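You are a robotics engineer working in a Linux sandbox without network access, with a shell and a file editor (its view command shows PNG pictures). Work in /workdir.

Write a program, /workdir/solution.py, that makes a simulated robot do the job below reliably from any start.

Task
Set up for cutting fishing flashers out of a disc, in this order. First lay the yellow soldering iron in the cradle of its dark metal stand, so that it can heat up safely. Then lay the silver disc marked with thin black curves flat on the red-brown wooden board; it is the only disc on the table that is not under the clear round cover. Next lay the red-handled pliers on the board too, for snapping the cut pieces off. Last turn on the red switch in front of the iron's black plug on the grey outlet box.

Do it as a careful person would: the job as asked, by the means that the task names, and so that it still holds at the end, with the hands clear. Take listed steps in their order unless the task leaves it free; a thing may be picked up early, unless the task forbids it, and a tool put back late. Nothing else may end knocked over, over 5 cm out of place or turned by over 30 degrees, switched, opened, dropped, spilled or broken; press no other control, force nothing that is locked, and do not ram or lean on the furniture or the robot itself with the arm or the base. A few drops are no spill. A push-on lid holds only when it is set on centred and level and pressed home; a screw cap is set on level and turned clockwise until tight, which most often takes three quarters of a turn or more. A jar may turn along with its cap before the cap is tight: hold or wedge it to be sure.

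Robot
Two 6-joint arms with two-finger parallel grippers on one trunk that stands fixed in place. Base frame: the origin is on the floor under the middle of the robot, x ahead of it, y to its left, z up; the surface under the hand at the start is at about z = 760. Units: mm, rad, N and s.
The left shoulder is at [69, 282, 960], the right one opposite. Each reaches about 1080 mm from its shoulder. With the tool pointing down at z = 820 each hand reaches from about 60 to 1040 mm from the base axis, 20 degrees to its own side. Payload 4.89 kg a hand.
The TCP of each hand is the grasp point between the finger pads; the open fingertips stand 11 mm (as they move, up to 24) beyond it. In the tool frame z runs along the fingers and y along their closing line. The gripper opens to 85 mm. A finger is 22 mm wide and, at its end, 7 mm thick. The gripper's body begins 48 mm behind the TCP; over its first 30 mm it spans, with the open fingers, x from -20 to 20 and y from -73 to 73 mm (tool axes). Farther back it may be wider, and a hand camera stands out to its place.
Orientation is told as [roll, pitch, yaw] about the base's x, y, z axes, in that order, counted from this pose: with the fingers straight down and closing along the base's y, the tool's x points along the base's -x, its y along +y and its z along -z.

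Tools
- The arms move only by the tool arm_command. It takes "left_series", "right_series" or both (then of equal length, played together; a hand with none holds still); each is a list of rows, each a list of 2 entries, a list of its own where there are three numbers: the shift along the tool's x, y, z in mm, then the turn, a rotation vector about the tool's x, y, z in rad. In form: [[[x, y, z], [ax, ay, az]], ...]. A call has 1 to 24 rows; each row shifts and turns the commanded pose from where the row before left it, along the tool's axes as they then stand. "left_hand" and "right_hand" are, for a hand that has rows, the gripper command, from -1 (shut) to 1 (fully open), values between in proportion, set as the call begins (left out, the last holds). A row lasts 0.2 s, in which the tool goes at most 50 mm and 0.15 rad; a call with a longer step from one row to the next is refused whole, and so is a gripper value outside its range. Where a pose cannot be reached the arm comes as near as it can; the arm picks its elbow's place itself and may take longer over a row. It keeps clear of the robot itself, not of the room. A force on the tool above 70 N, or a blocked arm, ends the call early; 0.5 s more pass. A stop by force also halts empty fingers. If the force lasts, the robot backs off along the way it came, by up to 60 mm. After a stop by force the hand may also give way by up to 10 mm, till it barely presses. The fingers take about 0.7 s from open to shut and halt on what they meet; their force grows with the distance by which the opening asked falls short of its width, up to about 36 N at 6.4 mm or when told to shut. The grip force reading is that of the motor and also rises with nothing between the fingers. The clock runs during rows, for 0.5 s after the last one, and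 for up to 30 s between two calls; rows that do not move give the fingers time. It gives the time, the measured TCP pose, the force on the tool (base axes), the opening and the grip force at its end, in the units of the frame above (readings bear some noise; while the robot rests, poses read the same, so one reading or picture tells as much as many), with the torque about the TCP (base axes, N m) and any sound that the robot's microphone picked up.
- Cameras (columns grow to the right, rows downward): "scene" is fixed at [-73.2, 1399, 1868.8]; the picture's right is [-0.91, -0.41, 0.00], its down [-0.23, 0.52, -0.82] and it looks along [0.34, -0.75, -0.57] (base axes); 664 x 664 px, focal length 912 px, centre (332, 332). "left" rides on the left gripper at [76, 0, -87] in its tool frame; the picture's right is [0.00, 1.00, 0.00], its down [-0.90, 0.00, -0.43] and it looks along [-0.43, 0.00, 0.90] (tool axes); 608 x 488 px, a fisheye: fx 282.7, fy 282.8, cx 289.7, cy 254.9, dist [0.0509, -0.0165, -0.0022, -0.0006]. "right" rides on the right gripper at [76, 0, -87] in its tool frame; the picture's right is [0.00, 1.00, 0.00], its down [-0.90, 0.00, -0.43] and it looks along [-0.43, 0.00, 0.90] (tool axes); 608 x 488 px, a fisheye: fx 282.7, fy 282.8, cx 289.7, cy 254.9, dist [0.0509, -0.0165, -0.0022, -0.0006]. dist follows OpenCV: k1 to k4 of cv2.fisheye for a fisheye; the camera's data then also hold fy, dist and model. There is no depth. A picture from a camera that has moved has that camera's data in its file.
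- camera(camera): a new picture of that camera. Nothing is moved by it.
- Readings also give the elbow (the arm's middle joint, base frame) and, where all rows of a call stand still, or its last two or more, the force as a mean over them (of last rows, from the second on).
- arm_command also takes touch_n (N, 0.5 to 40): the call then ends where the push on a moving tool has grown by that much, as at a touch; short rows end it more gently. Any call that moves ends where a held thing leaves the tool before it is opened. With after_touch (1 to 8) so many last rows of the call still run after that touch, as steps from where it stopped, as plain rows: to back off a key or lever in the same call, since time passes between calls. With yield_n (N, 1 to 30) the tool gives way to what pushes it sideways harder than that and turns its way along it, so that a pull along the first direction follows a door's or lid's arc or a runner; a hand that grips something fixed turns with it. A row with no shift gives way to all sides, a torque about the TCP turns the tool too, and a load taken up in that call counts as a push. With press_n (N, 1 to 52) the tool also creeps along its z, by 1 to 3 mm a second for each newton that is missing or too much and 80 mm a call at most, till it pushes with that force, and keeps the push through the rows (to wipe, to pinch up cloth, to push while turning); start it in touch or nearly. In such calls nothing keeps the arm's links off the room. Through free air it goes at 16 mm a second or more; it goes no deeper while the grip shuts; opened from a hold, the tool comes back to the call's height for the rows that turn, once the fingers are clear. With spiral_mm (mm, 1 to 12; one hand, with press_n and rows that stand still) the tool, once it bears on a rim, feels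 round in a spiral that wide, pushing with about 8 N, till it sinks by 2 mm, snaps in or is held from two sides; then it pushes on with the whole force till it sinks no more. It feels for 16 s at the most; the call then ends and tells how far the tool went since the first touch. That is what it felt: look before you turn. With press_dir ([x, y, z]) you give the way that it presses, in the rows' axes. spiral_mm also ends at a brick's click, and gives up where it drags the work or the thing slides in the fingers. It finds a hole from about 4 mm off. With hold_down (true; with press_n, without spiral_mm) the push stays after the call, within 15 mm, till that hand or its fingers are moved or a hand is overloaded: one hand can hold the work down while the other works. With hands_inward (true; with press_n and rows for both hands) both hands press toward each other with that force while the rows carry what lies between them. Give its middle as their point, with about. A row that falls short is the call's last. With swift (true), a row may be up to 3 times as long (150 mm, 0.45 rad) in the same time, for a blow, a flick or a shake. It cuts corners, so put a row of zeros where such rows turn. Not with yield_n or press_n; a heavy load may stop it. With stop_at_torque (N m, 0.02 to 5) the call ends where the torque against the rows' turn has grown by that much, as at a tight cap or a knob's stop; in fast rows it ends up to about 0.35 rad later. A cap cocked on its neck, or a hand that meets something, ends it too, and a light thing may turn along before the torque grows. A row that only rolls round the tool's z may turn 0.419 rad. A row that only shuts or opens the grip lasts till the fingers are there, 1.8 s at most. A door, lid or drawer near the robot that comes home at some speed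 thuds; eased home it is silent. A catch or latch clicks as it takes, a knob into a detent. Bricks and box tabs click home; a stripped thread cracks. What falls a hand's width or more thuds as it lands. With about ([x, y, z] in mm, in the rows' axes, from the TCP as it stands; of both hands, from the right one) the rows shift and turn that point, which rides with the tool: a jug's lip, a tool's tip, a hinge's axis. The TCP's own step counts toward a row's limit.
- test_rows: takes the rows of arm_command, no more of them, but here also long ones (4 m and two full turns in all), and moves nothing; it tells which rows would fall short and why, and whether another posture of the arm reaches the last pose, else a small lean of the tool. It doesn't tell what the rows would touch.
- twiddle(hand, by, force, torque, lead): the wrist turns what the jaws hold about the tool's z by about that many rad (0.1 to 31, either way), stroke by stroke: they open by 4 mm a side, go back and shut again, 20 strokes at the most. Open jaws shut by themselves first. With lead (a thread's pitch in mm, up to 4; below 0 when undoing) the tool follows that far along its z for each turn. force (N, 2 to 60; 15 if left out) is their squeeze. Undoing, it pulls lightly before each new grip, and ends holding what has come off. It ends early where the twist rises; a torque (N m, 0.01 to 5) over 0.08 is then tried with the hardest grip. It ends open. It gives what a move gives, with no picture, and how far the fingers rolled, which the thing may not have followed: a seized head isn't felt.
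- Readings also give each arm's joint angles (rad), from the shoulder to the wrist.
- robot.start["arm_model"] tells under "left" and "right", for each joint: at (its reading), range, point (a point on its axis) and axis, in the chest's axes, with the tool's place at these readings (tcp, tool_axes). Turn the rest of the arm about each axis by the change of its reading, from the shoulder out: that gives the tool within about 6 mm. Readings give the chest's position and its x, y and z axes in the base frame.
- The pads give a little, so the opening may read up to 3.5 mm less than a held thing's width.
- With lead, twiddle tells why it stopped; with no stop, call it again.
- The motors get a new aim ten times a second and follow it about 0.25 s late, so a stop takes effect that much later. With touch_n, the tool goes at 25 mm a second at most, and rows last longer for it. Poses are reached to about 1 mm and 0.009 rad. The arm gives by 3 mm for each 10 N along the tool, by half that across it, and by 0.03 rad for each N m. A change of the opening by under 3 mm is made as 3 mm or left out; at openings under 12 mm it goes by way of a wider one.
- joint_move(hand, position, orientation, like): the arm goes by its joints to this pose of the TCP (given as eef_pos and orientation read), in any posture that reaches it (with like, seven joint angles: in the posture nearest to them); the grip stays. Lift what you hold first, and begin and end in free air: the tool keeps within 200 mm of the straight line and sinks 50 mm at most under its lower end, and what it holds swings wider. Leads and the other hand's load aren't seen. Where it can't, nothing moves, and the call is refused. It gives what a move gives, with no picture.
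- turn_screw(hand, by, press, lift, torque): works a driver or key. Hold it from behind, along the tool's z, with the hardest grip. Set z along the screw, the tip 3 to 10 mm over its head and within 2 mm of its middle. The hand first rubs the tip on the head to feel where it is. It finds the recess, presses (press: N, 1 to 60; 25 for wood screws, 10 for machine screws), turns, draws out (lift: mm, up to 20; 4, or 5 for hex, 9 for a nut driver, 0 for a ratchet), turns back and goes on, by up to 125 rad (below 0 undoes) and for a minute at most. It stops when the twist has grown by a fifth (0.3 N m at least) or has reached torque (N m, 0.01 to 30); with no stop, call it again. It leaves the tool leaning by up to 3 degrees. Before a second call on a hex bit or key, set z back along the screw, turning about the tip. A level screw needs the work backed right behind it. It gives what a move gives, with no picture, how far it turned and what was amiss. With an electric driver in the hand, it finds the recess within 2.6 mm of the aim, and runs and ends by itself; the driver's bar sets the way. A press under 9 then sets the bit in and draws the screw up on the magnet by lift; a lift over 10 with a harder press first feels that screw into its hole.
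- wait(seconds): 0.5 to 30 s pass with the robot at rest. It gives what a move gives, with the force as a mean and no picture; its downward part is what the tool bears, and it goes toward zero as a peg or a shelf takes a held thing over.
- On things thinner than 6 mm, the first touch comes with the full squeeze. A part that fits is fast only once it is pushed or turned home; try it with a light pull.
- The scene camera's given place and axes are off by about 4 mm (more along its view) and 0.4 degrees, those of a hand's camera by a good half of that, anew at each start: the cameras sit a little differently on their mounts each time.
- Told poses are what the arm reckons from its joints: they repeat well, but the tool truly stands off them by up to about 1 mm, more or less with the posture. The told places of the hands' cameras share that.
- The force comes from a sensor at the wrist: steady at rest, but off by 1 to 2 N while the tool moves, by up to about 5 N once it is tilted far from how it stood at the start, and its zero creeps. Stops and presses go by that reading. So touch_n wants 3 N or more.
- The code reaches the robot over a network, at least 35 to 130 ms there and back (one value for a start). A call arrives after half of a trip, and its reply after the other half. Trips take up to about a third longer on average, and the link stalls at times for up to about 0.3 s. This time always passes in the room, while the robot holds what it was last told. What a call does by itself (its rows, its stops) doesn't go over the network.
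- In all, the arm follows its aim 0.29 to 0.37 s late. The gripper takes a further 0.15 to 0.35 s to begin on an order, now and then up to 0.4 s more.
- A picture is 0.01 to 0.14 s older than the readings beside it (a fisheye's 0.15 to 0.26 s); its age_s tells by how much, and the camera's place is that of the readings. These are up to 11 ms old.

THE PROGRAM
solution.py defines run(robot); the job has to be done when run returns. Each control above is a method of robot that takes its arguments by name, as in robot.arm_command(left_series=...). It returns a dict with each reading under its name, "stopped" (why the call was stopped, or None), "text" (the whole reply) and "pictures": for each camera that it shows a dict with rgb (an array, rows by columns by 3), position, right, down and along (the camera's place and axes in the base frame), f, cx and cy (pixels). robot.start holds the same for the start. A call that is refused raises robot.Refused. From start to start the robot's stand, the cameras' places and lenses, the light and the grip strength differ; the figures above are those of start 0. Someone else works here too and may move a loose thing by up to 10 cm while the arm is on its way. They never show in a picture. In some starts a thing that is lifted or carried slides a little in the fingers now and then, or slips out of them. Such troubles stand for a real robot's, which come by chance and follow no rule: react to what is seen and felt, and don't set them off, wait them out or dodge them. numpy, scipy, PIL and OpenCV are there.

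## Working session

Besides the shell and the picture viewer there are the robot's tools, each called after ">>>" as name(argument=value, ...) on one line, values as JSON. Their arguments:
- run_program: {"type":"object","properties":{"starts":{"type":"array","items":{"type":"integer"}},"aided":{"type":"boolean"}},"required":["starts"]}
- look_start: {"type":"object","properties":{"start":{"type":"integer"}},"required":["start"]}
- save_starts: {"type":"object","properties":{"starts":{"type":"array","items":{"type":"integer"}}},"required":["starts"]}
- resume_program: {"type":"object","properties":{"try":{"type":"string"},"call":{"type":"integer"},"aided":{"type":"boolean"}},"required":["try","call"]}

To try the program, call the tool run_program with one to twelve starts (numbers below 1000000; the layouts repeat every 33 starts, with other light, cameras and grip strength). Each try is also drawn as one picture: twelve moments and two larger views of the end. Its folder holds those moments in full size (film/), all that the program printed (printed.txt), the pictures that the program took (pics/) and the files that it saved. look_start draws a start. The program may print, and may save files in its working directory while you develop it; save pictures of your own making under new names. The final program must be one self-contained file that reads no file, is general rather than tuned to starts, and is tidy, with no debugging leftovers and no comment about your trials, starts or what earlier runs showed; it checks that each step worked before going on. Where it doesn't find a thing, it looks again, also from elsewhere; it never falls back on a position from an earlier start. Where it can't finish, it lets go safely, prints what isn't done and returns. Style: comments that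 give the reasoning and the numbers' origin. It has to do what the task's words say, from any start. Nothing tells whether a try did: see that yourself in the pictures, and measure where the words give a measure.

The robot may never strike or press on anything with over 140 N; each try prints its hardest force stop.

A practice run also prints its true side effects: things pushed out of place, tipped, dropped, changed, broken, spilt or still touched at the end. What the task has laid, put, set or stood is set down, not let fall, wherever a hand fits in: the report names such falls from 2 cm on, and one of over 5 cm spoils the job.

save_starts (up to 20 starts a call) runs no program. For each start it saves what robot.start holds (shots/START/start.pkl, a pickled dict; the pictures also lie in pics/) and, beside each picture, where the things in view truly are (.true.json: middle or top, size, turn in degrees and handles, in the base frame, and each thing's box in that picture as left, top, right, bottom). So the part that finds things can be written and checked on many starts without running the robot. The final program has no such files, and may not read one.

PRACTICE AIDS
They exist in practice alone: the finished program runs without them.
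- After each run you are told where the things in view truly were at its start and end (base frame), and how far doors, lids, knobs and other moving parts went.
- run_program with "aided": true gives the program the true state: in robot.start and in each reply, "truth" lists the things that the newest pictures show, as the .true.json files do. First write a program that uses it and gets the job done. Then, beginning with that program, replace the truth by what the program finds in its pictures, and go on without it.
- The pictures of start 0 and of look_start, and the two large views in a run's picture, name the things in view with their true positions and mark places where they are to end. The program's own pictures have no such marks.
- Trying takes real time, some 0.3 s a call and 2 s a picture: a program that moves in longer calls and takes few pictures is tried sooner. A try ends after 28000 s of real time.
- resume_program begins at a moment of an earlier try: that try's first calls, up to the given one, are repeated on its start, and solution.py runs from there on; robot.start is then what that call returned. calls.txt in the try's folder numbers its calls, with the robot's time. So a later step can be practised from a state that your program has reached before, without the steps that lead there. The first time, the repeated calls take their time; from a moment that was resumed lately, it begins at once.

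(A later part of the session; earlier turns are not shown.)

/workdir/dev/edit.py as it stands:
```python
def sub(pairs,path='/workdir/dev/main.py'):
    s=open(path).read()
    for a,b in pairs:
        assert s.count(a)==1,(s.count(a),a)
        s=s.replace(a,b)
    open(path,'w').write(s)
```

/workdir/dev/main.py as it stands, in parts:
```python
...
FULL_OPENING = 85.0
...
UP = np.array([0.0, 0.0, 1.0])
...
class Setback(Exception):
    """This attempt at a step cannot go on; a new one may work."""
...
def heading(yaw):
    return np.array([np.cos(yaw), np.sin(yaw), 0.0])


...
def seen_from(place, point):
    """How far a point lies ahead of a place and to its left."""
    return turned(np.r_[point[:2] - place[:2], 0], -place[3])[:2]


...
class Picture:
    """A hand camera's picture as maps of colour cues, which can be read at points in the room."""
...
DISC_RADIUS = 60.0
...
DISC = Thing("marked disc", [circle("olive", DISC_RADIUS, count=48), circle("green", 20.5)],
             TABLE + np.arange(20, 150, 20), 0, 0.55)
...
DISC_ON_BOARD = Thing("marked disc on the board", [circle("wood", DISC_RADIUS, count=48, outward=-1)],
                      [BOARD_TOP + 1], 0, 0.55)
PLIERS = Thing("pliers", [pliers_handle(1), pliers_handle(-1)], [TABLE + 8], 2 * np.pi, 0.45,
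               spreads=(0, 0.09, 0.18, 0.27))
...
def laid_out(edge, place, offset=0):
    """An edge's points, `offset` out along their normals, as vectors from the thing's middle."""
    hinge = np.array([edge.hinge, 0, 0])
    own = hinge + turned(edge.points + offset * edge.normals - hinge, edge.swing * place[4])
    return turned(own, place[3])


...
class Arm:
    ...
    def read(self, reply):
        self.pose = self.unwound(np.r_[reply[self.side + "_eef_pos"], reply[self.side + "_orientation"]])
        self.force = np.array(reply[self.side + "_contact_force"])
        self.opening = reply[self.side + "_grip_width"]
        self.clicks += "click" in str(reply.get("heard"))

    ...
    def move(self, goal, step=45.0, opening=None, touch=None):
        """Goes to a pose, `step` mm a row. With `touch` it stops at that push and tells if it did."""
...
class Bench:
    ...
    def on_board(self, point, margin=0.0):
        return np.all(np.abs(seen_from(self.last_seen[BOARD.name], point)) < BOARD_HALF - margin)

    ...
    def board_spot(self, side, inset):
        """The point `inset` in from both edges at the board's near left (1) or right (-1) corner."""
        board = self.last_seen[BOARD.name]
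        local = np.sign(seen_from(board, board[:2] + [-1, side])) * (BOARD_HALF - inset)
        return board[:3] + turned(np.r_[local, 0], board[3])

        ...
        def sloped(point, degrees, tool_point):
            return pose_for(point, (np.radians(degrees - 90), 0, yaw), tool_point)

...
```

```bash
cd /workdir && cat dev/edit.py && cat dev/tail.py && cat dev/build.sh && cat dev/summ.py && cat dev/build_force.sh && cat dev/force.py
```

```text
def sub(pairs,path='/workdir/dev/main.py'):
    s=open(path).read()
    for a,b in pairs:
        assert s.count(a)==1,(s.count(a),a)
        s=s.replace(a,b)
    open(path,'w').write(s)


# ======== development trace (not part of the final program)
import time as _time
np.set_printoptions(suppress=True, precision=1, linewidth=250)
_log = []
_state = {'clock': 0, 'pic': 0, 'depth': 0}
def _say(*a):
    _log.append('%6.1f ' % _state['clock'] + ' '.join(str(x) for x in a))
def _pl(p):
    if p[4]: return "[%.1f %.1f %.1f %.1fdeg sp%.2f]" % (p[0], p[1], p[2], np.degrees(wrap(p[3])), p[4])
    return '[%.1f %.1f %.1f %.1fdeg]' % (p[0], p[1], p[2], np.degrees(wrap(p[3])))
_search, _refine, _move, _read, _look, _grip, _run, _reaches = search, refine, Arm.move, Arm.read, Arm.look, Arm.grip, run, Arm.reaches
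def search(picture, thing, centre, span=(130, 130)):
    _state['depth'] += 1; r = _search(picture, thing, centre, span); _state['depth'] -= 1
    _say('  search', thing.name, span[1], _pl(r[0]), 's=%.2f' % r[1]); return r
def refine(picture, thing, place, free=None):
    r = _refine(picture, thing, place, free)
    if not _state['depth']: _say('  refine', thing.name, _pl(place), '->', _pl(r[0]), 's=%.2f' % r[1])
    return r
_match = match
def match(picture, thing, place, gap):
    r = _match(picture, thing, place, gap)
    if (thing is BOARD and gap == 20) or thing is STAND_PLATES: _say('  match', thing.name, '%.2f' % r[0])
    return r
def _read2(self, reply):
    _read(self, reply); _state['clock'] = reply['clock']; self.rep = reply
def _move2(self, goal, **k):
    try:
        return _move(self, goal, **k)
    except Setback as e:
        _say('SETBACK', e); raise
    finally:
        _say(self.side[0].upper(), 'move', goal[:3], np.degrees(goal[3:]), k, 'err', self.pose[:3] - goal[:3], 'F', self.force, 'w', self.opening, 'el %.2f' % self.rep[self.side + '_joint angles'][3], self.rep.get('heard') or '', (self.rep['stopped'] or '')[:70])
def _look2(self):
    _state['pic'] += 1; _say(self.side[0].upper(), 'PICTURE', _state['pic'], 'w', self.opening); return _look(self)
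def _grip2(self, o):
    _grip(self, o); _say(self.side[0].upper(), 'grip', round(o, 1), '->', self.opening, 'F', self.force, self.rep.get('heard') or '')
def _reaches2(self, *p):
    r = _reaches(self, *p)
    if not r: _say('  unreachable', p[-1])
    return r
Arm.read, Arm.move, Arm.look, Arm.grip, Arm.reaches = _read2, _move2, _look2, _grip2, _reaches2
def run(robot):
    try:
        _run(robot)
    finally:
        open('log.txt', 'w').write('\n'.join(_log) + '\n')
#!/bin/bash
cd /workdir
if [ "$1" = clean ]; then cp dev/main.py solution.py; else cat dev/main.py dev/tail.py > solution.py; fi
python3 -c "import solution" && rm -rf __pycache__ && wc -l solution.py
"""brief: setbacks, number of pictures, min scores per run folder prefix"""
import sys,glob,re
for d in sorted(glob.glob(f'/workdir/runs/{sys.argv[1]}_*')):
    try: L=open(d+'/log.txt').read().split('\n')
    except FileNotFoundError: print(d,'no log'); continue
    npic=sum('PICTURE' in l for l in L); mins={}
    for l in L:
        m=re.search(r'(search|refine) (.*?) (130 )?\[.*s=(-?[\d.]+)',l)
        if m and ' 420 ' not in l and 'collar' not in l: mins.setdefault(m[2].split()[-1] if 'jar' not in m[2] else 'lid',[]).append(float(m[4]))
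        m=re.search(r'match wooden board (-?[\d.]+)',l)
        if m: mins.setdefault('cb',[]).append(float(m[1]))
    print(d.split('/')[-1],'pics',npic,' '.join(f'{k}={min(v):.2f}' for k,v in mins.items()),'|',open(d+'/printed.txt').read().strip().replace('\n',' / ').replace('Setback while trying to ',''))
#!/bin/bash
cd /workdir; (cat dev/main.py dev/tail.py; sed "s/CASES_HERE/$1/" dev/force.py) > solution.py; python3 -c "import solution" && rm -rf __pycache__


# ======== development only: forced drops, to exercise the recovery
import os as _os, re as _re
_CASES = CASES_HERE
_m = _re.search(r'start(\d+)', _os.getcwd())
_case = list(_CASES[(int(_m[1]) if _m else np.random.default_rng().integers(1000)) % len(_CASES)])
_move3 = Arm.move
def _move4(self, goal, **k):
    kind = {True: 'iron', False: 'pliers'}[self.held_width < 35] if self.held_width > 5 else 'disc'
    if _case and self.taken_at is not None and kind == _case[0] and np.linalg.norm((goal - self.pose)[:2]) > 80:
        print('FORCED', _case, _m and _m[1]); f = _case[1]; _case.clear()
        _move3(self, self.pose + f * (self.unwound(goal) - self.pose), **k)
        self.grip(self.held_width + 25); self.grip(0)
        raise Setback('forced drop')
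    return _move3(self, goal, **k)
Arm.move = _move4
```

```bash
cd /workdir && python3 - <<'EOF'
import sys; sys.path.insert(0,'dev')
from edit import sub
sub([
('''    def command(self, rows, opening=None, touch=None):
        """Plays up to 24 rows and gives the reason for a stop, if there was one."""
        options = {self.side + "_series": rows}
        if opening is not None:
            options[self.side + "_hand"] = 2 * opening / FULL_OPENING - 1
        if touch:
            options["touch_n"] = touch
        try:
            reply = self.robot.arm_command(**options)
        except self.robot.Refused as refusal:
            raise Setback(f"a move was refused ({refusal})") from refusal
        self.read(reply)
''','''    def call(self, control, **arguments):
        try:
            return control(**arguments)
        except self.robot.Refused as refusal:
            raise Setback(f"the robot refused a call ({refusal})") from refusal

    def command(self, rows, opening=None, touch=None):
        """Plays up to 24 rows and gives the reason for a stop, if there was one."""
        options = {self.side + "_series": rows}
        if opening is not None:
            options[self.side + "_hand"] = 2 * min(opening / FULL_OPENING, 1) - 1
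        if touch:
            options["touch_n"] = touch
        reply = self.call(self.robot.arm_command, **options)
        self.read(reply)
'''),
('''        return "every row is in reach" in self.robot.test_rows(**{self.side + "_series": rows})["text"]
''','''        return "every row is in reach" in self.call(self.robot.test_rows, **{self.side + "_series": rows})["text"]
'''),
('''        return Picture(self.robot.camera(camera=self.side)["pictures"][self.side], self.opening)
''','''        return Picture(self.call(self.robot.camera, camera=self.side)["pictures"][self.side], self.opening)
'''),
('''        spot = self.board_spot(1, 120)
        arm.move(sloped(spot + DISC_RADIUS * forward + 30 * UP, 36, far_rim), step=22)
''','''        spot = self.board_spot(1, 120)
        self.last_seen[DISC_ON_BOARD.name] = np.r_[spot, 0, 0]  # also where to look if it slips out
        arm.move(sloped(spot + DISC_RADIUS * forward + 30 * UP, 36, far_rim), step=22)
'''),
('''        self.laid.add(DISC.name)
        self.last_seen[DISC_ON_BOARD.name] = np.r_[spot, 0, 0]
''',''),
('''        if DISC.name not in self.laid:
            return False
        expected = self.last_seen[DISC_ON_BOARD.name]
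''','''        expected = self.last_seen.get(DISC_ON_BOARD.name)
        if expected is None:
            return False
'''),
('''        outline = np.vstack([87 * heading(pliers[3]), *(laid_out(edge, pliers) for edge in PLIERS.edges)])
        return all(self.on_board(point) for point in pliers[:3] + outline)
''','''        tip = 87 * heading(pliers[3])
        outline = pliers[:3] + np.vstack([tip, *(laid_out(edge, pliers) for edge in PLIERS.edges)])
        disc = self.last_seen[DISC_ON_BOARD.name]
        return all(self.on_board(point) and np.linalg.norm(seen_from(disc, point)) > DISC_RADIUS for point in outline)
'''),
])
EOF
dev/build.sh && awk 'length>120{print FILENAME": "FNR}' dev/main.py
```

```text
901 solution.py
```

>>> run_program(starts=[60,61,62,63,64,65,66,67,68,69,70,71])

```text
start 60: the program ran to its end; ended at 304 s after 144 calls; force stops 0; side effects: none; picture: runs/018_start60/film.png
truly, at the start (base frame, mm): soldering iron middle [712.0, 53.0, 782.0], turned -90.0 degrees; iron stand cradle top [500.0, -60.0, 784.0], turned -90.0 degrees; marked disc middle [410.0, 220.0, 847.0], turned -90.0 degrees; teak board middle [700.0, 285.0, 766.0], turned -90.0 degrees; pliers middle [623.0, -443.0, 768.0], turned -72.0 degrees; first outlet switch middle [751.0, -297.0, 802.0], turned to -14.0 degrees (shut -14.0, open 14.0); brass wool middle [605.0, -265.0, 785.0], turned -70.0 degrees; tip cleaner pot middle [605.0, -265.0, 779.0], turned -70.0 degrees; bead jar lid middle [410.0, 220.0, 839.0], turned -90.0 degrees; second outlet switch middle [751.0, -400.0, 802.0], turned to -14.0 degrees (shut -14.0, open 14.0); soldering iron plug middle [825.0, -297.0, 827.0], turned -90.0 degrees; bead jar middle [410.0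, 220.0, 801.0], turned -90.0 degrees; fume fan plug middle [825.0, -400.0, 827.0], turned -90.0 degrees; third outlet switch middle [751.0, -503.0, 802.0], turned to -14.0 degrees (shut -14.0, open 14.0); iron stand middle [500.0, -50.0, 787.0], turned -90.0 degrees; soldering iron cord middle [893.0, -162.0, 784.0]
truly, at the end (base frame, mm): soldering iron middle [500.0, -68.0, 801.0], turned -90.0 degrees; iron stand cradle top [500.0, -60.0, 784.0], turned -90.0 degrees; marked disc middle [666.0, 359.0, 773.0], turned -75.0 degrees; teak board middle [700.0, 285.0, 766.0], turned -90.0 degrees; pliers middle [647.0, 191.0, 780.0], turned -135.0 degrees; first outlet switch middle [753.0, -297.0, 802.0], turned to 14.0 degrees (shut -14.0, open 14.0); bead jar lid middle [410.0, 220.0, 839.0], turned -90.0 degrees; bead jar middle [410.0, 220.0, 801.0], turned -90.0 degrees; steel dish middle [615.0, 600.0, 771.0], turned -87.0 degrees; pierced flasher leaf middle [616.0, 600.0, 765.0], turned -85.0 degrees; brass wool middle [605.0, -265.0, 785.0], turned -70.0 degrees; tip cleaner pot middle [605.0, -265.0, 779.0], turned -70.0 degrees; third outlet switch middle [751.0, -503.0, 802.0], turned to -14.0 degrees (shut -14.0, open 14.0); second outlet switch middle [751.0, -400.0, 802.0], turned to -14.0 degrees (shut -14.0, open 14.0); rough flasher leaf middle [615.0, 734.0, 761.0], turned -70.0 degrees; spindle cover middle [765.0, 585.0, 788.0], turned -90.0 degrees
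truly, parts that move: first outlet switch turns from -14 (shut) to 14 (open) degrees: -14 at the start, -14 to 14 on the way, 14 at the end; second outlet switch turns from -14 (shut) to 14 (open) degrees: -14 at the start, -14 to -14 on the way, -14 at the end; third outlet switch turns from -14 (shut) to 14 (open) degrees: -14 at the start, -14 to -14 on the way, -14 at the end; fume fan switch turns from -14 (shut) to 14 (open) degrees: -14 at the start, -14 to -14 on the way, -14 at the end
Setback while trying to lay the pliers on the board: it slipped out of the fingers.
All done.

start 61: the program ran to its end; ended at 270 s after 150 calls; force stops 0; side effects: none; picture: runs/018_start61/film.png
truly, at the start (base frame, mm): soldering iron middle [762.0, 153.0, 782.0], turned -90.0 degrees; iron stand cradle top [550.0, 40.0, 784.0], turned -90.0 degrees; marked disc middle [460.0, 320.0, 847.0], turned -90.0 degrees; teak board middle [750.0, 385.0, 766.0], turned -90.0 degrees; pliers middle [673.0, -343.0, 768.0], turned -72.0 degrees; first outlet switch middle [801.0, -197.0, 802.0], turned to -14.0 degrees (shut -14.0, open 14.0); bead jar lid middle [460.0, 320.0, 839.0], turned -90.0 degrees; bead jar middle [460.0, 320.0, 801.0], turned -90.0 degrees; brass wool middle [655.0, -165.0, 785.0], turned -70.0 degrees; tip cleaner pot middle [655.0, -165.0, 779.0], turned -70.0 degrees; second outlet switch middle [801.0, -300.0, 802.0], turned to -14.0 degrees (shut -14.0, open 14.0); iron stand middle [550.0, 50.0, 787.0], turned -90.0 degrees; soldering iron plug middle [875.0, -197.0, 827.0], turned -90.0 degrees; fume fan plug middle [875.0, -300.0, 827.0], turned -90.0 degrees; third outlet switch middle [801.0, -403.0, 802.0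], turned to -14.0 degrees (shut -14.0, open 14.0)
truly, at the end (base frame, mm): soldering iron middle [550.0, 33.0, 801.0], turned -90.0 degrees; iron stand cradle top [550.0, 40.0, 784.0], turned -90.0 degrees; marked disc middle [716.0, 460.0, 773.0], turned -75.0 degrees; teak board middle [750.0, 385.0, 766.0], turned -90.0 degrees; pliers middle [700.0, 299.0, 780.0], turned -135.0 degrees; first outlet switch middle [803.0, -197.0, 802.0], turned to 14.0 degrees (shut -14.0, open 14.0); bead jar lid middle [460.0, 320.0, 839.0], turned -90.0 degrees; bead jar middle [460.0, 320.0, 801.0], turned -90.0 degrees; steel dish middle [665.0, 700.0, 771.0], turned -87.0 degrees; pierced flasher leaf middle [666.0, 700.0, 765.0], turned -85.0 degrees
truly, parts that move: first outlet switch turns from -14 (shut) to 14 (open) degrees: -14 at the start, -14 to 14 on the way, 14 at the end; second outlet switch turns from -14 (shut) to 14 (open) degrees: -14 at the start, -14 to -14 on the way, -14 at the end; third outlet switch turns from -14 (shut) to 14 (open) degrees: -14 at the start, -14 to -14 on the way, -14 at the end; fume fan switch turns from -14 (shut) to 14 (open) degrees: -14 at the start, -14 to -14 on the way, -14 at the end
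Setback while trying to lay the iron in its stand: it slipped out of the fingers.
Setback while trying to lay the pliers on the board: it slipped out of the fingers.
All done.

start 62: the program ran to its end; ended at 207 s after 112 calls; force stops 0; side effects: none; picture: runs/018_start62/film.png
truly, at the start (base frame, mm): soldering iron middle [712.0, 153.0, 782.0], turned -90.0 degrees; iron stand cradle top [500.0, 40.0, 784.0], turned -90.0 degrees; marked disc middle [410.0, 320.0, 847.0], turned -90.0 degrees; teak board middle [700.0, 385.0, 766.0], turned -90.0 degrees; pliers middle [623.0, -343.0, 768.0], turned -72.0 degrees; first outlet switch middle [751.0, -197.0, 802.0], turned to -14.0 degrees (shut -14.0, open 14.0); soldering iron plug middle [825.0, -197.0, 827.0], turned -90.0 degrees; second outlet switch middle [751.0, -300.0, 802.0], turned to -14.0 degrees (shut -14.0, open 14.0); fume fan plug middle [825.0, -300.0, 827.0], turned -90.0 degrees; bead jar lid middle [410.0, 320.0, 839.0], turned -90.0 degrees; brass wool middle [605.0, -165.0, 785.0], turned -70.0 degrees; tip cleaner pot middle [605.0, -165.0, 779.0], turned -70.0 degrees; third outlet switch middle [751.0, -403.0, 802.0], turned to -14.0 degrees (shut -14.0, open 14.0); bead jar middle [410.0, 320.0, 801.0], turned -90.0 degrees; soldering iron cord middle [893.0, -62.0, 784.0]; fume fan cord middle [995.0, -103.0, 789.0]
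truly, at the end (base frame, mm): soldering iron middle [500.0, 35.0, 801.0], turned -90.0 degrees; iron stand cradle top [500.0, 40.0, 784.0], turned -90.0 degrees; marked disc middle [668.0, 458.0, 773.0], turned -75.0 degrees; teak board middle [700.0, 385.0, 766.0], turned -90.0 degrees; pliers middle [648.0, 295.0, 780.0], turned -134.0 degrees; first outlet switch middle [753.0, -197.0, 802.0], turned to 14.0 degrees (shut -14.0, open 14.0); bead jar lid middle [410.0, 320.0, 839.0], turned -90.0 degrees; bead jar middle [410.0, 320.0, 801.0], turned -90.0 degrees; steel dish middle [615.0, 700.0, 771.0], turned -87.0 degrees; pierced flasher leaf middle [616.0, 700.0, 765.0], turned -85.0 degrees; third outlet switch middle [751.0, -403.0, 802.0], turned to -14.0 degrees (shut -14.0, open 14.0)
truly, parts that move: first outlet switch turns from -14 (shut) to 14 (open) degrees: -14 at the start, -14 to 14 on the way, 14 at the end; second outlet switch turns from -14 (shut) to 14 (open) degrees: -14 at the start, -14 to -14 on the way, -14 at the end; third outlet switch turns from -14 (shut) to 14 (open) degrees: -14 at the start, -14 to -14 on the way, -14 at the end; fume fan switch turns from -14 (shut) to 14 (open) degrees: -14 at the start, -14 to -14 on the way, -14 at the end; right tackle box latch turns from 0 (shut) to 80 (open) degrees: -0 at the start, -0 to -0 on the way, -0 at the end
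All done.

start 63: the program ran to its end; ended at 212 s after 119 calls; force stops 0; side effects: none; picture: runs/018_start63/film.png
truly, at the start (base frame, mm): soldering iron middle [762.0, 103.0, 782.0], turned -90.0 degrees; iron stand cradle top [550.0, -10.0, 784.0], turned -90.0 degrees; marked disc middle [460.0, 270.0, 847.0], turned -90.0 degrees; teak board middle [750.0, 335.0, 766.0], turned -90.0 degrees; pliers middle [673.0, -393.0, 768.0], turned -72.0 degrees; first outlet switch middle [801.0, -247.0, 802.0], turned to -14.0 degrees (shut -14.0, open 14.0); brass wool middle [655.0, -215.0, 785.0], turned -70.0 degrees; second outlet switch middle [801.0, -350.0, 802.0], turned to -14.0 degrees (shut -14.0, open 14.0); tip cleaner pot middle [655.0, -215.0, 779.0], turned -70.0 degrees; soldering iron plug middle [875.0, -247.0, 827.0], turned -90.0 degrees; fume fan plug middle [875.0, -350.0, 827.0], turned -90.0 degrees; bead jar lid middle [460.0, 270.0, 839.0], turned -90.0 degrees; third outlet switch middle [801.0, -453.0, 802.0], turned to -14.0 degrees (shut -14.0, open 14.0); dusty carbon filter middle [969.0, 310.0, 854.0], turned -90.0 degrees; fume fan switch middle [1010.0, 270.0, 916.0], turned to -14.0 degrees (shut -14.0, open 14.0); bead jar middle [460.0, 270.0, 801.0], turned -90.0 degrees
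truly, at the end (base frame, mm): soldering iron middle [550.0, -16.0, 801.0], turned -90.0 degrees; iron stand cradle top [550.0, -10.0, 784.0], turned -90.0 degrees; marked disc middle [716.0, 410.0, 773.0], turned -75.0 degrees; teak board middle [750.0, 335.0, 766.0], turned -90.0 degrees; pliers middle [690.0, 242.0, 780.0], turned -135.0 degrees; first outlet switch middle [803.0, -247.0, 802.0], turned to 14.0 degrees (shut -14.0, open 14.0); bead jar lid middle [460.0, 270.0, 839.0], turned -90.0 degrees; bead jar middle [460.0, 270.0, 801.0], turned -90.0 degrees; steel dish middle [665.0, 650.0, 771.0], turned -87.0 degrees; pierced flasher leaf middle [666.0, 650.0, 765.0], turned -85.0 degrees; brass wool middle [656.0, -216.0, 785.0], turned -71.0 degrees; tip cleaner pot middle [655.0, -215.0, 779.0], turned -70.0 degrees
truly, parts that move: first outlet switch turns from -14 (shut) to 14 (open) degrees: -14 at the start, -14 to 14 on the way, 14 at the end; second outlet switch turns from -14 (shut) to 14 (open) degrees: -14 at the start, -14 to -14 on the way, -14 at the end; third outlet switch turns from -14 (shut) to 14 (open) degrees: -14 at the start, -14 to -14 on the way, -14 at the end; fume fan switch turns from -14 (shut) to 14 (open) degrees: -14 at the start, -14 to -14 on the way, -14 at the end
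All done.

start 64: the program ran to its end; ended at 203 s after 118 calls; force stops 0; side effects: none; picture: runs/018_start64/film.png
truly, at the start (base frame, mm): soldering iron middle [712.0, 153.0, 782.0], turned -90.0 degrees; iron stand cradle top [500.0, 40.0, 784.0], turned -90.0 degrees; marked disc middle [410.0, 320.0, 847.0], turned -90.0 degrees; teak board middle [700.0, 385.0, 766.0], turned -90.0 degrees; pliers middle [623.0, -343.0, 768.0], turned -72.0 degrees; first outlet switch middle [751.0, -197.0, 802.0], turned to -14.0 degrees (shut -14.0, open 14.0); brass wool middle [605.0, -165.0, 785.0], turned -70.0 degrees; bead jar lid middle [410.0, 320.0, 839.0], turned -90.0 degrees; tip cleaner pot middle [605.0, -165.0, 779.0], turned -70.0 degrees; bead jar middle [410.0, 320.0, 801.0], turned -90.0 degrees; iron stand middle [500.0, 50.0, 787.0], turned -90.0 degrees; second outlet switch middle [751.0, -300.0, 802.0], turned to -14.0 degrees (shut -14.0, open 14.0); soldering iron plug middle [825.0, -197.0, 827.0], turned -90.0 degrees; fume fan plug middle [825.0, -300.0, 827.0], turned -90.0 degrees; third outlet switch middle [751.0, -403.0, 802.0], turned to -14.0 degrees (shut -14.0, open 14.0)
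truly, at the end (base frame, mm): soldering iron middle [500.0, 32.0, 801.0], turned -90.0 degrees; iron stand cradle top [500.0, 40.0, 784.0], turned -90.0 degrees; marked disc middle [667.0, 459.0, 773.0], turned -74.0 degrees; teak board middle [700.0, 385.0, 766.0], turned -90.0 degrees; pliers middle [643.0, 295.0, 780.0], turned -136.0 degrees; first outlet switch middle [753.0, -197.0, 802.0], turned to 14.0 degrees (shut -14.0, open 14.0); bead jar lid middle [410.0, 320.0, 839.0], turned -90.0 degrees; bead jar middle [410.0, 320.0, 801.0], turned -90.0 degrees; steel dish middle [615.0, 700.0, 771.0], turned -87.0 degrees; pierced flasher leaf middle [616.0, 700.0, 765.0], turned -85.0 degrees; third outlet switch middle [751.0, -403.0, 802.0], turned to -14.0 degrees (shut -14.0, open 14.0)
truly, parts that move: first outlet switch turns from -14 (shut) to 14 (open) degrees: -14 at the start, -14 to 14 on the way, 14 at the end; second outlet switch turns from -14 (shut) to 14 (open) degrees: -14 at the start, -14 to -14 on the way, -14 at the end; third outlet switch turns from -14 (shut) to 14 (open) degrees: -14 at the start, -14 to -14 on the way, -14 at the end; fume fan switch turns from -14 (shut) to 14 (open) degrees: -14 at the start, -14 to -14 on the way, -14 at the end; right tackle box latch turns from 0 (shut) to 80 (open) degrees: -0 at the start, -0 to -0 on the way, -0 at the end
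All done.

start 65: the program ran to its end; ended at 214 s after 112 calls; force stops 0; side effects: none; picture: runs/018_start65/film.png
truly, at the start (base frame, mm): soldering iron middle [762.0, 103.0, 782.0], turned -90.0 degrees; iron stand cradle top [550.0, -10.0, 784.0], turned -90.0 degrees; marked disc middle [460.0, 270.0, 847.0], turned -90.0 degrees; teak board middle [750.0, 335.0, 766.0], turned -90.0 degrees; pliers middle [673.0, -393.0, 768.0], turned -72.0 degrees; first outlet switch middle [801.0, -247.0, 802.0], turned to -14.0 degrees (shut -14.0, open 14.0); bead jar lid middle [460.0, 270.0, 839.0], turned -90.0 degrees; bead jar middle [460.0, 270.0, 801.0], turned -90.0 degrees; brass wool middle [655.0, -215.0, 785.0], turned -70.0 degrees; tip cleaner pot middle [655.0, -215.0, 779.0], turned -70.0 degrees; second outlet switch middle [801.0, -350.0, 802.0], turned to -14.0 degrees (shut -14.0, open 14.0); iron stand middle [550.0, 0.0, 787.0], turned -90.0 degrees; soldering iron plug middle [875.0, -247.0, 827.0], turned -90.0 degrees; fume fan plug middle [875.0, -350.0, 827.0], turned -90.0 degrees; third outlet switch middle [801.0, -453.0, 802.0], turned to -14.0 degrees (shut -14.0, open 14.0); steel dish middle [665.0, 650.0, 771.0], turned -87.0 degrees
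truly, at the end (base frame, mm): soldering iron middle [551.0, -12.0, 801.0], turned -89.0 degrees; iron stand cradle top [550.0, -10.0, 784.0], turned -90.0 degrees; marked disc middle [718.0, 407.0, 773.0], turned -75.0 degrees; teak board middle [750.0, 335.0, 766.0], turned -90.0 degrees; pliers middle [702.0, 246.0, 780.0], turned -135.0 degrees; first outlet switch middle [803.0, -247.0, 802.0], turned to 14.0 degrees (shut -14.0, open 14.0); bead jar middle [460.0, 270.0, 801.0], turned -90.0 degrees; steel dish middle [665.0, 650.0, 771.0], turned -87.0 degrees; pierced flasher leaf middle [666.0, 650.0, 765.0], turned -85.0 degrees; spoilt leaf middle [453.0, 800.0, 765.0], turned -82.0 degrees; red scrap tray middle [470.0, 800.0, 771.0], turned -90.0 degrees; spoilt leaf middle [489.0, 800.0, 765.0], turned 103.0 degrees; brass wool middle [655.0, -215.0, 785.0], turned -70.0 degrees; tip cleaner pot middle [655.0, -215.0, 779.0], turned -70.0 degrees
truly, parts that move: first outlet switch turns from -14 (shut) to 14 (open) degrees: -14 at the start, -14 to 14 on the way, 14 at the end; second outlet switch turns from -14 (shut) to 14 (open) degrees: -14 at the start, -14 to -14 on the way, -14 at the end; third outlet switch turns from -14 (shut) to 14 (open) degrees: -14 at the start, -14 to -14 on the way, -14 at the end; fume fan switch turns from -14 (shut) to 14 (open) degrees: -14 at the start, -14 to -14 on the way, -14 at the end; right tackle box latch turns from 0 (shut) to 80 (open) degrees: -0 at the start, -0 to -0 on the way, -0 at the end
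All done.

start 66: the program ran to its end; ended at 217 s after 112 calls; force stops 0; side effects: none; picture: runs/018_start66/film.png
truly, at the start (base frame, mm): soldering iron middle [712.0, 103.0, 782.0], turned -90.0 degrees; iron stand cradle top [500.0, -10.0, 784.0], turned -90.0 degrees; marked disc middle [410.0, 270.0, 847.0], turned -90.0 degrees; teak board middle [700.0, 335.0, 766.0], turned -90.0 degrees; pliers middle [623.0, -393.0, 768.0], turned -72.0 degrees; first outlet switch middle [751.0, -247.0, 802.0], turned to -14.0 degrees (shut -14.0, open 14.0); bead jar lid middle [410.0, 270.0, 839.0], turned -90.0 degrees; bead jar middle [410.0, 270.0, 801.0], turned -90.0 degrees; brass wool middle [605.0, -215.0, 785.0], turned -70.0 degrees; tip cleaner pot middle [605.0, -215.0, 779.0], turned -70.0 degrees; iron stand middle [500.0, 0.0, 787.0], turned -90.0 degrees; soldering iron plug middle [825.0, -247.0, 827.0], turned -90.0 degrees; second outlet switch middle [751.0, -350.0, 802.0], turned to -14.0 degrees (shut -14.0, open 14.0); fume fan plug middle [825.0, -350.0, 827.0], turned -90.0 degrees; dusty carbon filter middle [919.0, 310.0, 854.0], turned -90.0 degrees
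truly, at the end (base frame, mm): soldering iron middle [501.0, -16.0, 801.0], turned -90.0 degrees; iron stand cradle top [500.0, -10.0, 784.0], turned -90.0 degrees; marked disc middle [665.0, 406.0, 773.0], turned -75.0 degrees; teak board middle [700.0, 335.0, 766.0], turned -90.0 degrees; pliers middle [648.0, 239.0, 780.0], turned -135.0 degrees; first outlet switch middle [753.0, -247.0, 802.0], turned to 14.0 degrees (shut -14.0, open 14.0); bead jar lid middle [410.0, 270.0, 839.0], turned -90.0 degrees; bead jar middle [410.0, 270.0, 801.0], turned -90.0 degrees; steel dish middle [615.0, 650.0, 771.0], turned -87.0 degrees; pierced flasher leaf middle [616.0, 650.0, 765.0], turned -85.0 degrees; third outlet switch middle [751.0, -453.0, 802.0], turned to -14.0 degrees (shut -14.0, open 14.0); brass wool middle [605.0, -215.0, 785.0], turned -70.0 degrees; tip cleaner pot middle [605.0, -215.0, 779.0], turned -70.0 degrees; second outlet switch middle [751.0, -350.0, 802.0], turned to -14.0 degrees (shut -14.0, open 14.0)
truly, parts that move: first outlet switch turns from -14 (shut) to 14 (open) degrees: -14 at the start, -14 to 14 on the way, 14 at the end; second outlet switch turns from -14 (shut) to 14 (open) degrees: -14 at the start, -14 to -14 on the way, -14 at the end; third outlet switch turns from -14 (shut) to 14 (open) degrees: -14 at the start, -14 to -14 on the way, -14 at the end; fume fan switch turns from -14 (shut) to 14 (open) degrees: -14 at the start, -14 to -14 on the way, -14 at the end; right tackle box latch turns from 0 (shut) to 80 (open) degrees: -0 at the start, -0 to -0 on the way, -0 at the end
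All done.

start 67: the program ran to its end; ended at 206 s after 112 calls; force stops 0; side effects: none; picture: runs/018_start67/film.png
truly, at the start (base frame, mm): soldering iron middle [662.0, 103.0, 782.0], turned -90.0 degrees; iron stand cradle top [450.0, -10.0, 784.0], turned -90.0 degrees; marked disc middle [360.0, 270.0, 847.0], turned -90.0 degrees; teak board middle [650.0, 335.0, 766.0], turned -90.0 degrees; pliers middle [573.0, -393.0, 768.0], turned -72.0 degrees; first outlet switch middle [701.0, -247.0, 802.0], turned to -14.0 degrees (shut -14.0, open 14.0); brass wool middle [555.0, -215.0, 785.0], turned -70.0 degrees; fume fan switch middle [910.0, 270.0, 916.0], turned to -14.0 degrees (shut -14.0, open 14.0); dusty carbon filter middle [869.0, 310.0, 854.0], turned -90.0 degrees; tip cleaner pot middle [555.0, -215.0, 779.0], turned -70.0 degrees; soldering iron plug middle [775.0, -247.0, 827.0], turned -90.0 degrees; fume fan middle [898.0, 310.0, 835.0], turned -90.0 degrees; second outlet switch middle [701.0, -350.0, 802.0], turned to -14.0 degrees (shut -14.0, open 14.0); fume fan plug middle [775.0, -350.0, 827.0], turned -90.0 degrees; bead jar lid middle [360.0, 270.0, 839.0], turned -90.0 degrees; soldering iron cord middle [843.0, -112.0, 784.0]
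truly, at the end (base frame, mm): soldering iron middle [451.0, -16.0, 801.0], turned -90.0 degrees; iron stand cradle top [450.0, -10.0, 784.0], turned -90.0 degrees; marked disc middle [619.0, 408.0, 773.0], turned -75.0 degrees; teak board middle [650.0, 335.0, 766.0], turned -90.0 degrees; pliers middle [598.0, 243.0, 780.0], turned -135.0 degrees; first outlet switch middle [703.0, -247.0, 802.0], turned to 14.0 degrees (shut -14.0, open 14.0); bead jar lid middle [360.0, 270.0, 839.0], turned -90.0 degrees; bead jar middle [360.0, 270.0, 801.0], turned -90.0 degrees; steel dish middle [565.0, 650.0, 771.0], turned -87.0 degrees; pierced flasher leaf middle [566.0, 650.0, 765.0], turned -85.0 degrees; third outlet switch middle [701.0, -453.0, 802.0], turned to -14.0 degrees (shut -14.0, open 14.0); second outlet switch middle [701.0, -350.0, 802.0], turned to -14.0 degrees (shut -14.0, open 14.0); brass wool middle [555.0, -215.0, 785.0], turned -70.0 degrees; tip cleaner pot middle [555.0, -215.0, 779.0], turned -70.0 degrees; spindle cover middle [715.0, 635.0, 788.0], turned -90.0 degrees; spare disc middle [715.0, 635.0, 771.0], turned -16.0 degrees
truly, parts that move: first outlet switch turns from -14 (shut) to 14 (open) degrees: -14 at the start, -14 to 14 on the way, 14 at the end; fume fan switch turns from -14 (shut) to 14 (open) degrees: -14 at the start, -14 to -14 on the way, -14 at the end; second outlet switch turns from -14 (shut) to 14 (open) degrees: -14 at the start, -14 to -14 on the way, -14 at the end; third outlet switch turns from -14 (shut) to 14 (open) degrees: -14 at the start, -14 to -14 on the way, -14 at the end
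All done.

start 68: the program ran to its end; ended at 229 s after 132 calls; force stops 0; side effects: none; picture: runs/018_start68/film.png
truly, at the start (base frame, mm): soldering iron middle [762.0, 3.0, 782.0], turned -90.0 degrees; iron stand cradle top [550.0, -110.0, 784.0], turned -90.0 degrees; marked disc middle [460.0, 170.0, 847.0], turned -90.0 degrees; teak board middle [750.0, 235.0, 766.0], turned -90.0 degrees; pliers middle [673.0, -493.0, 768.0], turned -72.0 degrees; first outlet switch middle [801.0, -347.0, 802.0], turned to -14.0 degrees (shut -14.0, open 14.0); bead jar lid middle [460.0, 170.0, 839.0], turned -90.0 degrees; brass wool middle [655.0, -315.0, 785.0], turned -70.0 degrees; tip cleaner pot middle [655.0, -315.0, 779.0], turned -70.0 degrees; bead jar middle [460.0, 170.0, 801.0], turned -90.0 degrees; second outlet switch middle [801.0, -450.0, 802.0], turned to -14.0 degrees (shut -14.0, open 14.0); soldering iron plug middle [875.0, -347.0, 827.0], turned -90.0 degrees; fume fan plug middle [875.0, -450.0, 827.0], turned -90.0 degrees; iron stand middle [550.0, -100.0, 787.0], turned -90.0 degrees; third outlet switch middle [801.0, -553.0, 802.0], turned to -14.0 degrees (shut -14.0, open 14.0); dusty carbon filter middle [969.0, 210.0, 854.0], turned -90.0 degrees
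truly, at the end (base frame, mm): soldering iron middle [550.0, -116.0, 801.0], turned -90.0 degrees; iron stand cradle top [550.0, -110.0, 784.0], turned -90.0 degrees; marked disc middle [717.0, 305.0, 773.0], turned -75.0 degrees; teak board middle [750.0, 235.0, 766.0], turned -90.0 degrees; pliers middle [702.0, 146.0, 780.0], turned -135.0 degrees; first outlet switch middle [803.0, -347.0, 802.0], turned to 14.0 degrees (shut -14.0, open 14.0); bead jar lid middle [460.0, 170.0, 839.0], turned -90.0 degrees; steel dish middle [665.0, 550.0, 771.0], turned -87.0 degrees; pierced flasher leaf middle [666.0, 550.0, 765.0], turned -85.0 degrees; brass wool middle [655.0, -315.0, 785.0], turned -70.0 degrees; tip cleaner pot middle [655.0, -315.0, 779.0], turned -70.0 degrees; bead jar middle [460.0, 170.0, 801.0], turned -90.0 degrees; rough flasher leaf middle [665.0, 684.0, 761.0], turned -70.0 degrees
truly, parts that move: first outlet switch turns from -14 (shut) to 14 (open) degrees: -14 at the start, -14 to 14 on the way, 14 at the end; second outlet switch turns from -14 (shut) to 14 (open) degrees: -14 at the start, -14 to -14 on the way, -14 at the end; third outlet switch turns from -14 (shut) to 14 (open) degrees: -14 at the start, -14 to -14 on the way, -14 at the end; fume fan switch turns from -14 (shut) to 14 (open) degrees: -14 at the start, -14 to -14 on the way, -14 at the end
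Setback while trying to lay the pliers on the board: it slipped out of the fingers.
All done.

start 69: the program ran to its end; ended at 238 s after 137 calls; force stops 0; side effects: none; picture: runs/018_start69/film.png
truly, at the start (base frame, mm): soldering iron middle [812.0, 53.0, 782.0], turned -90.0 degrees; iron stand cradle top [600.0, -60.0, 784.0], turned -90.0 degrees; marked disc middle [510.0, 220.0, 847.0], turned -90.0 degrees; teak board middle [800.0, 285.0, 766.0], turned -90.0 degrees; pliers middle [723.0, -443.0, 768.0], turned -72.0 degrees; first outlet switch middle [851.0, -297.0, 802.0], turned to -14.0 degrees (shut -14.0, open 14.0); bead jar lid middle [510.0, 220.0, 839.0], turned -90.0 degrees; brass wool middle [705.0, -265.0, 785.0], turned -70.0 degrees; bead jar middle [510.0, 220.0, 801.0], turned -90.0 degrees; tip cleaner pot middle [705.0, -265.0, 779.0], turned -70.0 degrees; second outlet switch middle [851.0, -400.0, 802.0], turned to -14.0 degrees (shut -14.0, open 14.0); soldering iron plug middle [925.0, -297.0, 827.0], turned -90.0 degrees; third outlet switch middle [851.0, -503.0, 802.0], turned to -14.0 degrees (shut -14.0, open 14.0); fume fan plug middle [925.0, -400.0, 827.0], turned -90.0 degrees; iron stand middle [600.0, -50.0, 787.0], turned -90.0 degrees
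truly, at the end (base frame, mm): soldering iron middle [600.0, -69.0, 800.0], turned -90.0 degrees; iron stand cradle top [600.0, -60.0, 784.0], turned -90.0 degrees; marked disc middle [765.0, 359.0, 773.0], turned -75.0 degrees; teak board middle [800.0, 285.0, 766.0], turned -90.0 degrees; pliers middle [743.0, 194.0, 780.0], turned -135.0 degrees; first outlet switch middle [853.0, -297.0, 802.0], turned to 14.0 degrees (shut -14.0, open 14.0); bead jar lid middle [510.0, 220.0, 839.0], turned -90.0 degrees; bead jar middle [510.0, 220.0, 801.0], turned -90.0 degrees; steel dish middle [715.0, 600.0, 771.0], turned -87.0 degrees; pierced flasher leaf middle [716.0, 600.0, 765.0], turned -85.0 degrees; brass wool middle [705.0, -265.0, 785.0], turned -71.0 degrees
truly, parts that move: first outlet switch turns from -14 (shut) to 14 (open) degrees: -14 at the start, -14 to 14 on the way, 14 at the end; second outlet switch turns from -14 (shut) to 14 (open) degrees: -14 at the start, -14 to -14 on the way, -14 at the end; third outlet switch turns from -14 (shut) to 14 (open) degrees: -14 at the start, -14 to -14 on the way, -14 at the end; fume fan switch turns from -14 (shut) to 14 (open) degrees: -14 at the start, -14 to -14 on the way, -14 at the end
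All done.

start 70: the program ran to its end; ended at 207 s after 111 calls; force stops 0; side effects: none; picture: runs/018_start70/film.png
truly, at the start (base frame, mm): soldering iron middle [762.0, 53.0, 782.0], turned -90.0 degrees; iron stand cradle top [550.0, -60.0, 784.0], turned -90.0 degrees; marked disc middle [460.0, 220.0, 847.0], turned -90.0 degrees; teak board middle [750.0, 285.0, 766.0], turned -90.0 degrees; pliers middle [673.0, -443.0, 768.0], turned -72.0 degrees; first outlet switch middle [801.0, -297.0, 802.0], turned to -14.0 degrees (shut -14.0, open 14.0); bead jar lid middle [460.0, 220.0, 839.0], turned -90.0 degrees; bead jar middle [460.0, 220.0, 801.0], turned -90.0 degrees; brass wool middle [655.0, -265.0, 785.0], turned -70.0 degrees; tip cleaner pot middle [655.0, -265.0, 779.0], turned -70.0 degrees; iron stand middle [550.0, -50.0, 787.0], turned -90.0 degrees; second outlet switch middle [801.0, -400.0, 802.0], turned to -14.0 degrees (shut -14.0, open 14.0); dusty carbon filter middle [969.0, 260.0, 854.0], turned -90.0 degrees; soldering iron plug middle [875.0, -297.0, 827.0], turned -90.0 degrees; third outlet switch middle [801.0, -503.0, 802.0], turned to -14.0 degrees (shut -14.0, open 14.0); fume fan plug middle [875.0, -400.0, 827.0], turned -90.0 degrees
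truly, at the end (base frame, mm): soldering iron middle [550.0, -63.0, 801.0], turned -90.0 degrees; iron stand cradle top [550.0, -60.0, 784.0], turned -90.0 degrees; marked disc middle [717.0, 359.0, 773.0], turned -74.0 degrees; teak board middle [750.0, 285.0, 766.0], turned -90.0 degrees; pliers middle [694.0, 190.0, 780.0], turned -135.0 degrees; first outlet switch middle [803.0, -297.0, 802.0], turned to 14.0 degrees (shut -14.0, open 14.0); bead jar lid middle [460.0, 220.0, 839.0], turned -90.0 degrees; bead jar middle [460.0, 220.0, 801.0], turned -90.0 degrees; steel dish middle [665.0, 600.0, 771.0], turned -87.0 degrees; pierced flasher leaf middle [666.0, 600.0, 765.0], turned -85.0 degrees; tip cleaner pot middle [655.0, -265.0, 779.0], turned -70.0 degrees
truly, parts that move: first outlet switch turns from -14 (shut) to 14 (open) degrees: -14 at the start, -14 to 14 on the way, 14 at the end; second outlet switch turns from -14 (shut) to 14 (open) degrees: -14 at the start, -14 to -14 on the way, -14 at the end; third outlet switch turns from -14 (shut) to 14 (open) degrees: -14 at the start, -14 to -14 on the way, -14 at the end; fume fan switch turns from -14 (shut) to 14 (open) degrees: -14 at the start, -14 to -14 on the way, -14 at the end; right tackle box latch turns from 0 (shut) to 80 (open) degrees: -0 at the start, -0 to -0 on the way, -0 at the end
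All done.

start 71: the program ran to its end; ended at 175 s after 111 calls; force stops 0; side effects: none; picture: runs/018_start71/film.png
truly, at the start (base frame, mm): soldering iron middle [712.0, 203.0, 782.0], turned -90.0 degrees; iron stand cradle top [500.0, 90.0, 784.0], turned -90.0 degrees; marked disc middle [410.0, 370.0, 847.0], turned -90.0 degrees; teak board middle [700.0, 435.0, 766.0], turned -90.0 degrees; pliers middle [623.0, -293.0, 768.0], turned -72.0 degrees; first outlet switch middle [751.0, -147.0, 802.0], turned to -14.0 degrees (shut -14.0, open 14.0); brass wool middle [605.0, -115.0, 785.0], turned -70.0 degrees; tip cleaner pot middle [605.0, -115.0, 779.0], turned -70.0 degrees; bead jar lid middle [410.0, 370.0, 839.0], turned -90.0 degrees; iron stand middle [500.0, 100.0, 787.0], turned -90.0 degrees; second outlet switch middle [751.0, -250.0, 802.0], turned to -14.0 degrees (shut -14.0, open 14.0); bead jar middle [410.0, 370.0, 801.0], turned -90.0 degrees; dusty carbon filter middle [919.0, 410.0, 854.0], turned -90.0 degrees; soldering iron plug middle [825.0, -147.0, 827.0], turned -90.0 degrees; fume fan switch middle [960.0, 370.0, 916.0], turned to -14.0 degrees (shut -14.0, open 14.0); fume fan middle [948.0, 410.0, 835.0], turned -90.0 degrees
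truly, at the end (base frame, mm): soldering iron middle [500.0, 86.0, 801.0], turned -90.0 degrees; iron stand cradle top [500.0, 90.0, 784.0], turned -90.0 degrees; marked disc middle [410.0, 370.0, 847.0], turned -90.0 degrees; teak board middle [700.0, 435.0, 766.0], turned -90.0 degrees; pliers middle [623.0, -293.0, 768.0], turned -72.0 degrees; first outlet switch middle [751.0, -147.0, 802.0], turned to -14.0 degrees (shut -14.0, open 14.0); bead jar lid middle [410.0, 370.0, 839.0], turned -90.0 degrees; bead jar middle [410.0, 370.0, 801.0], turned -90.0 degrees; rinse bowl middle [676.0, -770.0, 901.0], turned -90.0 degrees; third outlet switch middle [751.0, -353.0, 802.0], turned to -14.0 degrees (shut -14.0, open 14.0); steel dish middle [615.0, 750.0, 771.0], turned -87.0 degrees
truly, parts that move: first outlet switch turns from -14 (shut) to 14 (open) degrees: -14 at the start, -14 to -14 on the way, -14 at the end; second outlet switch turns from -14 (shut) to 14 (open) degrees: -14 at the start, -14 to -14 on the way, -14 at the end; fume fan switch turns from -14 (shut) to 14 (open) degrees: -14 at the start, -14 to -14 on the way, -14 at the end; third outlet switch turns from -14 (shut) to 14 (open) degrees: -14 at the start, -14 to -14 on the way, -14 at the end
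Setback while trying to lay the disc on the board: the disc has been moved.
Setback while trying to lay the disc on the board: the disc has been moved.
Setback while trying to lay the disc on the board: the disc has been moved.
Setback while trying to lay the disc on the board: the disc has been moved.
Setback while trying to lay the disc on the board: the disc has been moved.
Setback while trying to lay the disc on the board: the disc has been moved.
Not done: lay the disc on the board; lay the pliers on the board; turn on the iron's switch.
```

```bash
cd /workdir; python3 dev/summ.py 018; grep -n -E "marked disc|jar|PICTURE" runs/018_start71/log.txt | sed -n 1,50p; cat dev/pics.py
```

```text
018_start60 pics 35 board=0.96 stand=0.72 iron=0.88 disc=0.93 lid=0.85 cb=0.62 pliers=0.14 plug=0.79 | lay the pliers on the board: it slipped out of the fingers. / All done.
018_start61 pics 35 board=0.98 stand=0.67 iron=0.88 disc=0.95 lid=0.86 cb=0.61 pliers=0.73 plug=0.79 | lay the iron in its stand: it slipped out of the fingers. / lay the pliers on the board: it slipped out of the fingers. / All done.
018_start62 pics 26 board=0.96 stand=0.66 iron=0.74 disc=0.95 lid=0.84 cb=0.53 pliers=0.86 plug=0.81 | All done.
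018_start63 pics 28 board=0.92 stand=0.65 iron=0.62 disc=0.92 lid=0.86 cb=0.46 pliers=0.67 plug=0.78 | All done.
018_start64 pics 28 board=0.96 stand=0.68 iron=0.71 disc=0.95 lid=0.86 cb=0.61 pliers=0.86 plug=0.78 | All done.
018_start65 pics 26 board=0.97 stand=0.68 iron=0.88 disc=0.95 lid=0.88 cb=0.59 pliers=0.77 plug=0.78 | All done.
018_start66 pics 26 board=0.98 stand=0.63 iron=0.85 disc=0.98 lid=0.86 cb=0.68 pliers=0.90 plug=0.82 | All done.
018_start67 pics 26 board=0.96 stand=0.62 iron=0.69 disc=0.91 lid=0.87 cb=0.60 pliers=0.88 plug=0.84 | All done.
018_start68 pics 30 board=0.94 stand=0.62 iron=0.64 disc=0.92 lid=0.88 cb=0.58 pliers=0.76 plug=0.85 | lay the pliers on the board: it slipped out of the fingers. / All done.
018_start69 pics 31 board=0.93 stand=0.75 iron=0.80 disc=0.92 lid=0.86 cb=0.61 pliers=0.00 plug=0.82 | All done.
018_start70 pics 26 board=0.95 stand=0.65 iron=0.81 disc=0.93 lid=0.81 cb=0.58 pliers=0.75 plug=0.82 | All done.
018_start71 pics 27 board=0.96 stand=0.55 iron=0.61 disc=0.92 lid=0.00 | lay the disc on the board: the disc has been moved. / lay the disc on the board: the disc has been moved. / lay the disc on the board: the disc has been moved. / lay the disc on the board: the disc has been moved. / lay the disc on the board: the disc has been moved. / lay the disc on the board: the disc has been moved. / Not done: lay the disc on the board; lay the pliers on the board; turn on the iron's switch.
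3:   4.8 L PICTURE 1 w 85.3
5:   6.9 L PICTURE 2 w 85.3
9:  10.1 L PICTURE 3 w 85.3
14:  15.8 L PICTURE 4 w 85.3
21:  24.0 L PICTURE 5 w 85.3
26:  29.3 L PICTURE 6 w 55.1
31:  33.8 L PICTURE 7 w 55.1
37:  41.2 L PICTURE 8 w 26.5
50:  54.2 L PICTURE 9 w 85.3
54:  58.1 L PICTURE 10 w 85.3
56:  58.1   search marked disc 420 [849.9 669.7 879.1 0.0deg] s=0.26
57:  58.1   search marked disc 420 [408.1 370.9 852.6 0.0deg] s=0.77
59:  62.9 L PICTURE 11 w 85.3
60:  62.9   search marked disc 130 [407.4 369.1 856.0 0.0deg] s=0.93
64:  70.8 L PICTURE 12 w 35.9
65:  70.8   refine jar under the disc [407.4 369.1 855.0 -99.8deg] -> [405.7 364.1 871.7 -99.8deg] s=0.00
69:  78.7 L PICTURE 13 w 85.3
72:  81.6 L PICTURE 14 w 85.3
73:  81.6   search marked disc 130 [407.2 369.4 855.9 0.0deg] s=0.92
77:  89.5 L PICTURE 15 w 35.6
78:  89.5   refine jar under the disc [407.2 369.4 854.9 -99.8deg] -> [405.5 371.5 871.6 -99.8deg] s=0.00
82:  97.5 L PICTURE 16 w 85.3
85: 100.4 L PICTURE 17 w 85.3
86: 100.4   search marked disc 130 [407.6 369.2 855.7 0.0deg] s=0.94
90: 109.0 L PICTURE 18 w 36.7
91: 109.0   refine jar under the disc [407.6 369.2 854.7 -99.7deg] -> [409.6 367.5 871.3 -99.7deg] s=0.00
95: 118.8 L PICTURE 19 w 85.3
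98: 121.7 L PICTURE 20 w 85.3
99: 121.7   search marked disc 130 [407.5 369.3 855.8 0.0deg] s=0.93
103: 129.6 L PICTURE 21 w 35.9
104: 129.6   refine jar under the disc [407.5 369.3 854.8 -99.8deg] -> [405.8 371.4 871.5 -99.8deg] s=0.00
108: 137.8 L PICTURE 22 w 85.3
111: 140.8 L PICTURE 23 w 85.3
112: 140.8   search marked disc 130 [407.5 369.6 855.7 0.0deg] s=0.93
116: 148.7 L PICTURE 24 w 36.7
117: 148.7   refine jar under the disc [407.5 369.6 854.7 -99.7deg] -> [405.8 371.7 871.4 -99.7deg] s=0.00
121: 156.6 L PICTURE 25 w 85.3
124: 159.6 L PICTURE 26 w 85.3
125: 159.6   search marked disc 130 [407.4 369.2 855.9 0.0deg] s=0.92
129: 167.4 L PICTURE 27 w 35.9
130: 167.4   refine jar under the disc [407.4 369.2 854.9 -99.8deg] -> [402.4 367.5 871.6 -99.8deg] s=0.00
import glob,json,numpy as np
from PIL import Image
def load(run,k):
    """k-th hand picture that the program took (1-based)"""
    f=sorted([f for f in glob.glob(f'/workdir/runs/{run}/pics/*.png') if not f.split('/')[-1].startswith('000_')],key=lambda f:int(f.split('/')[-1].split('_')[0]))[k-1]
    d={a:(np.array(b) if isinstance(b,list) else b) for a,b in json.load(open(f[:-4]+'.json')).items()}
    d['rgb']=np.array(Image.open(f).convert('RGB')); return d
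if __name__=='__main__':
    import sys; from geo import mosaic
    mosaic([load(sys.argv[1],int(k))['rgb'] for k in sys.argv[2:]],3,'/workdir/out/a.png')
```

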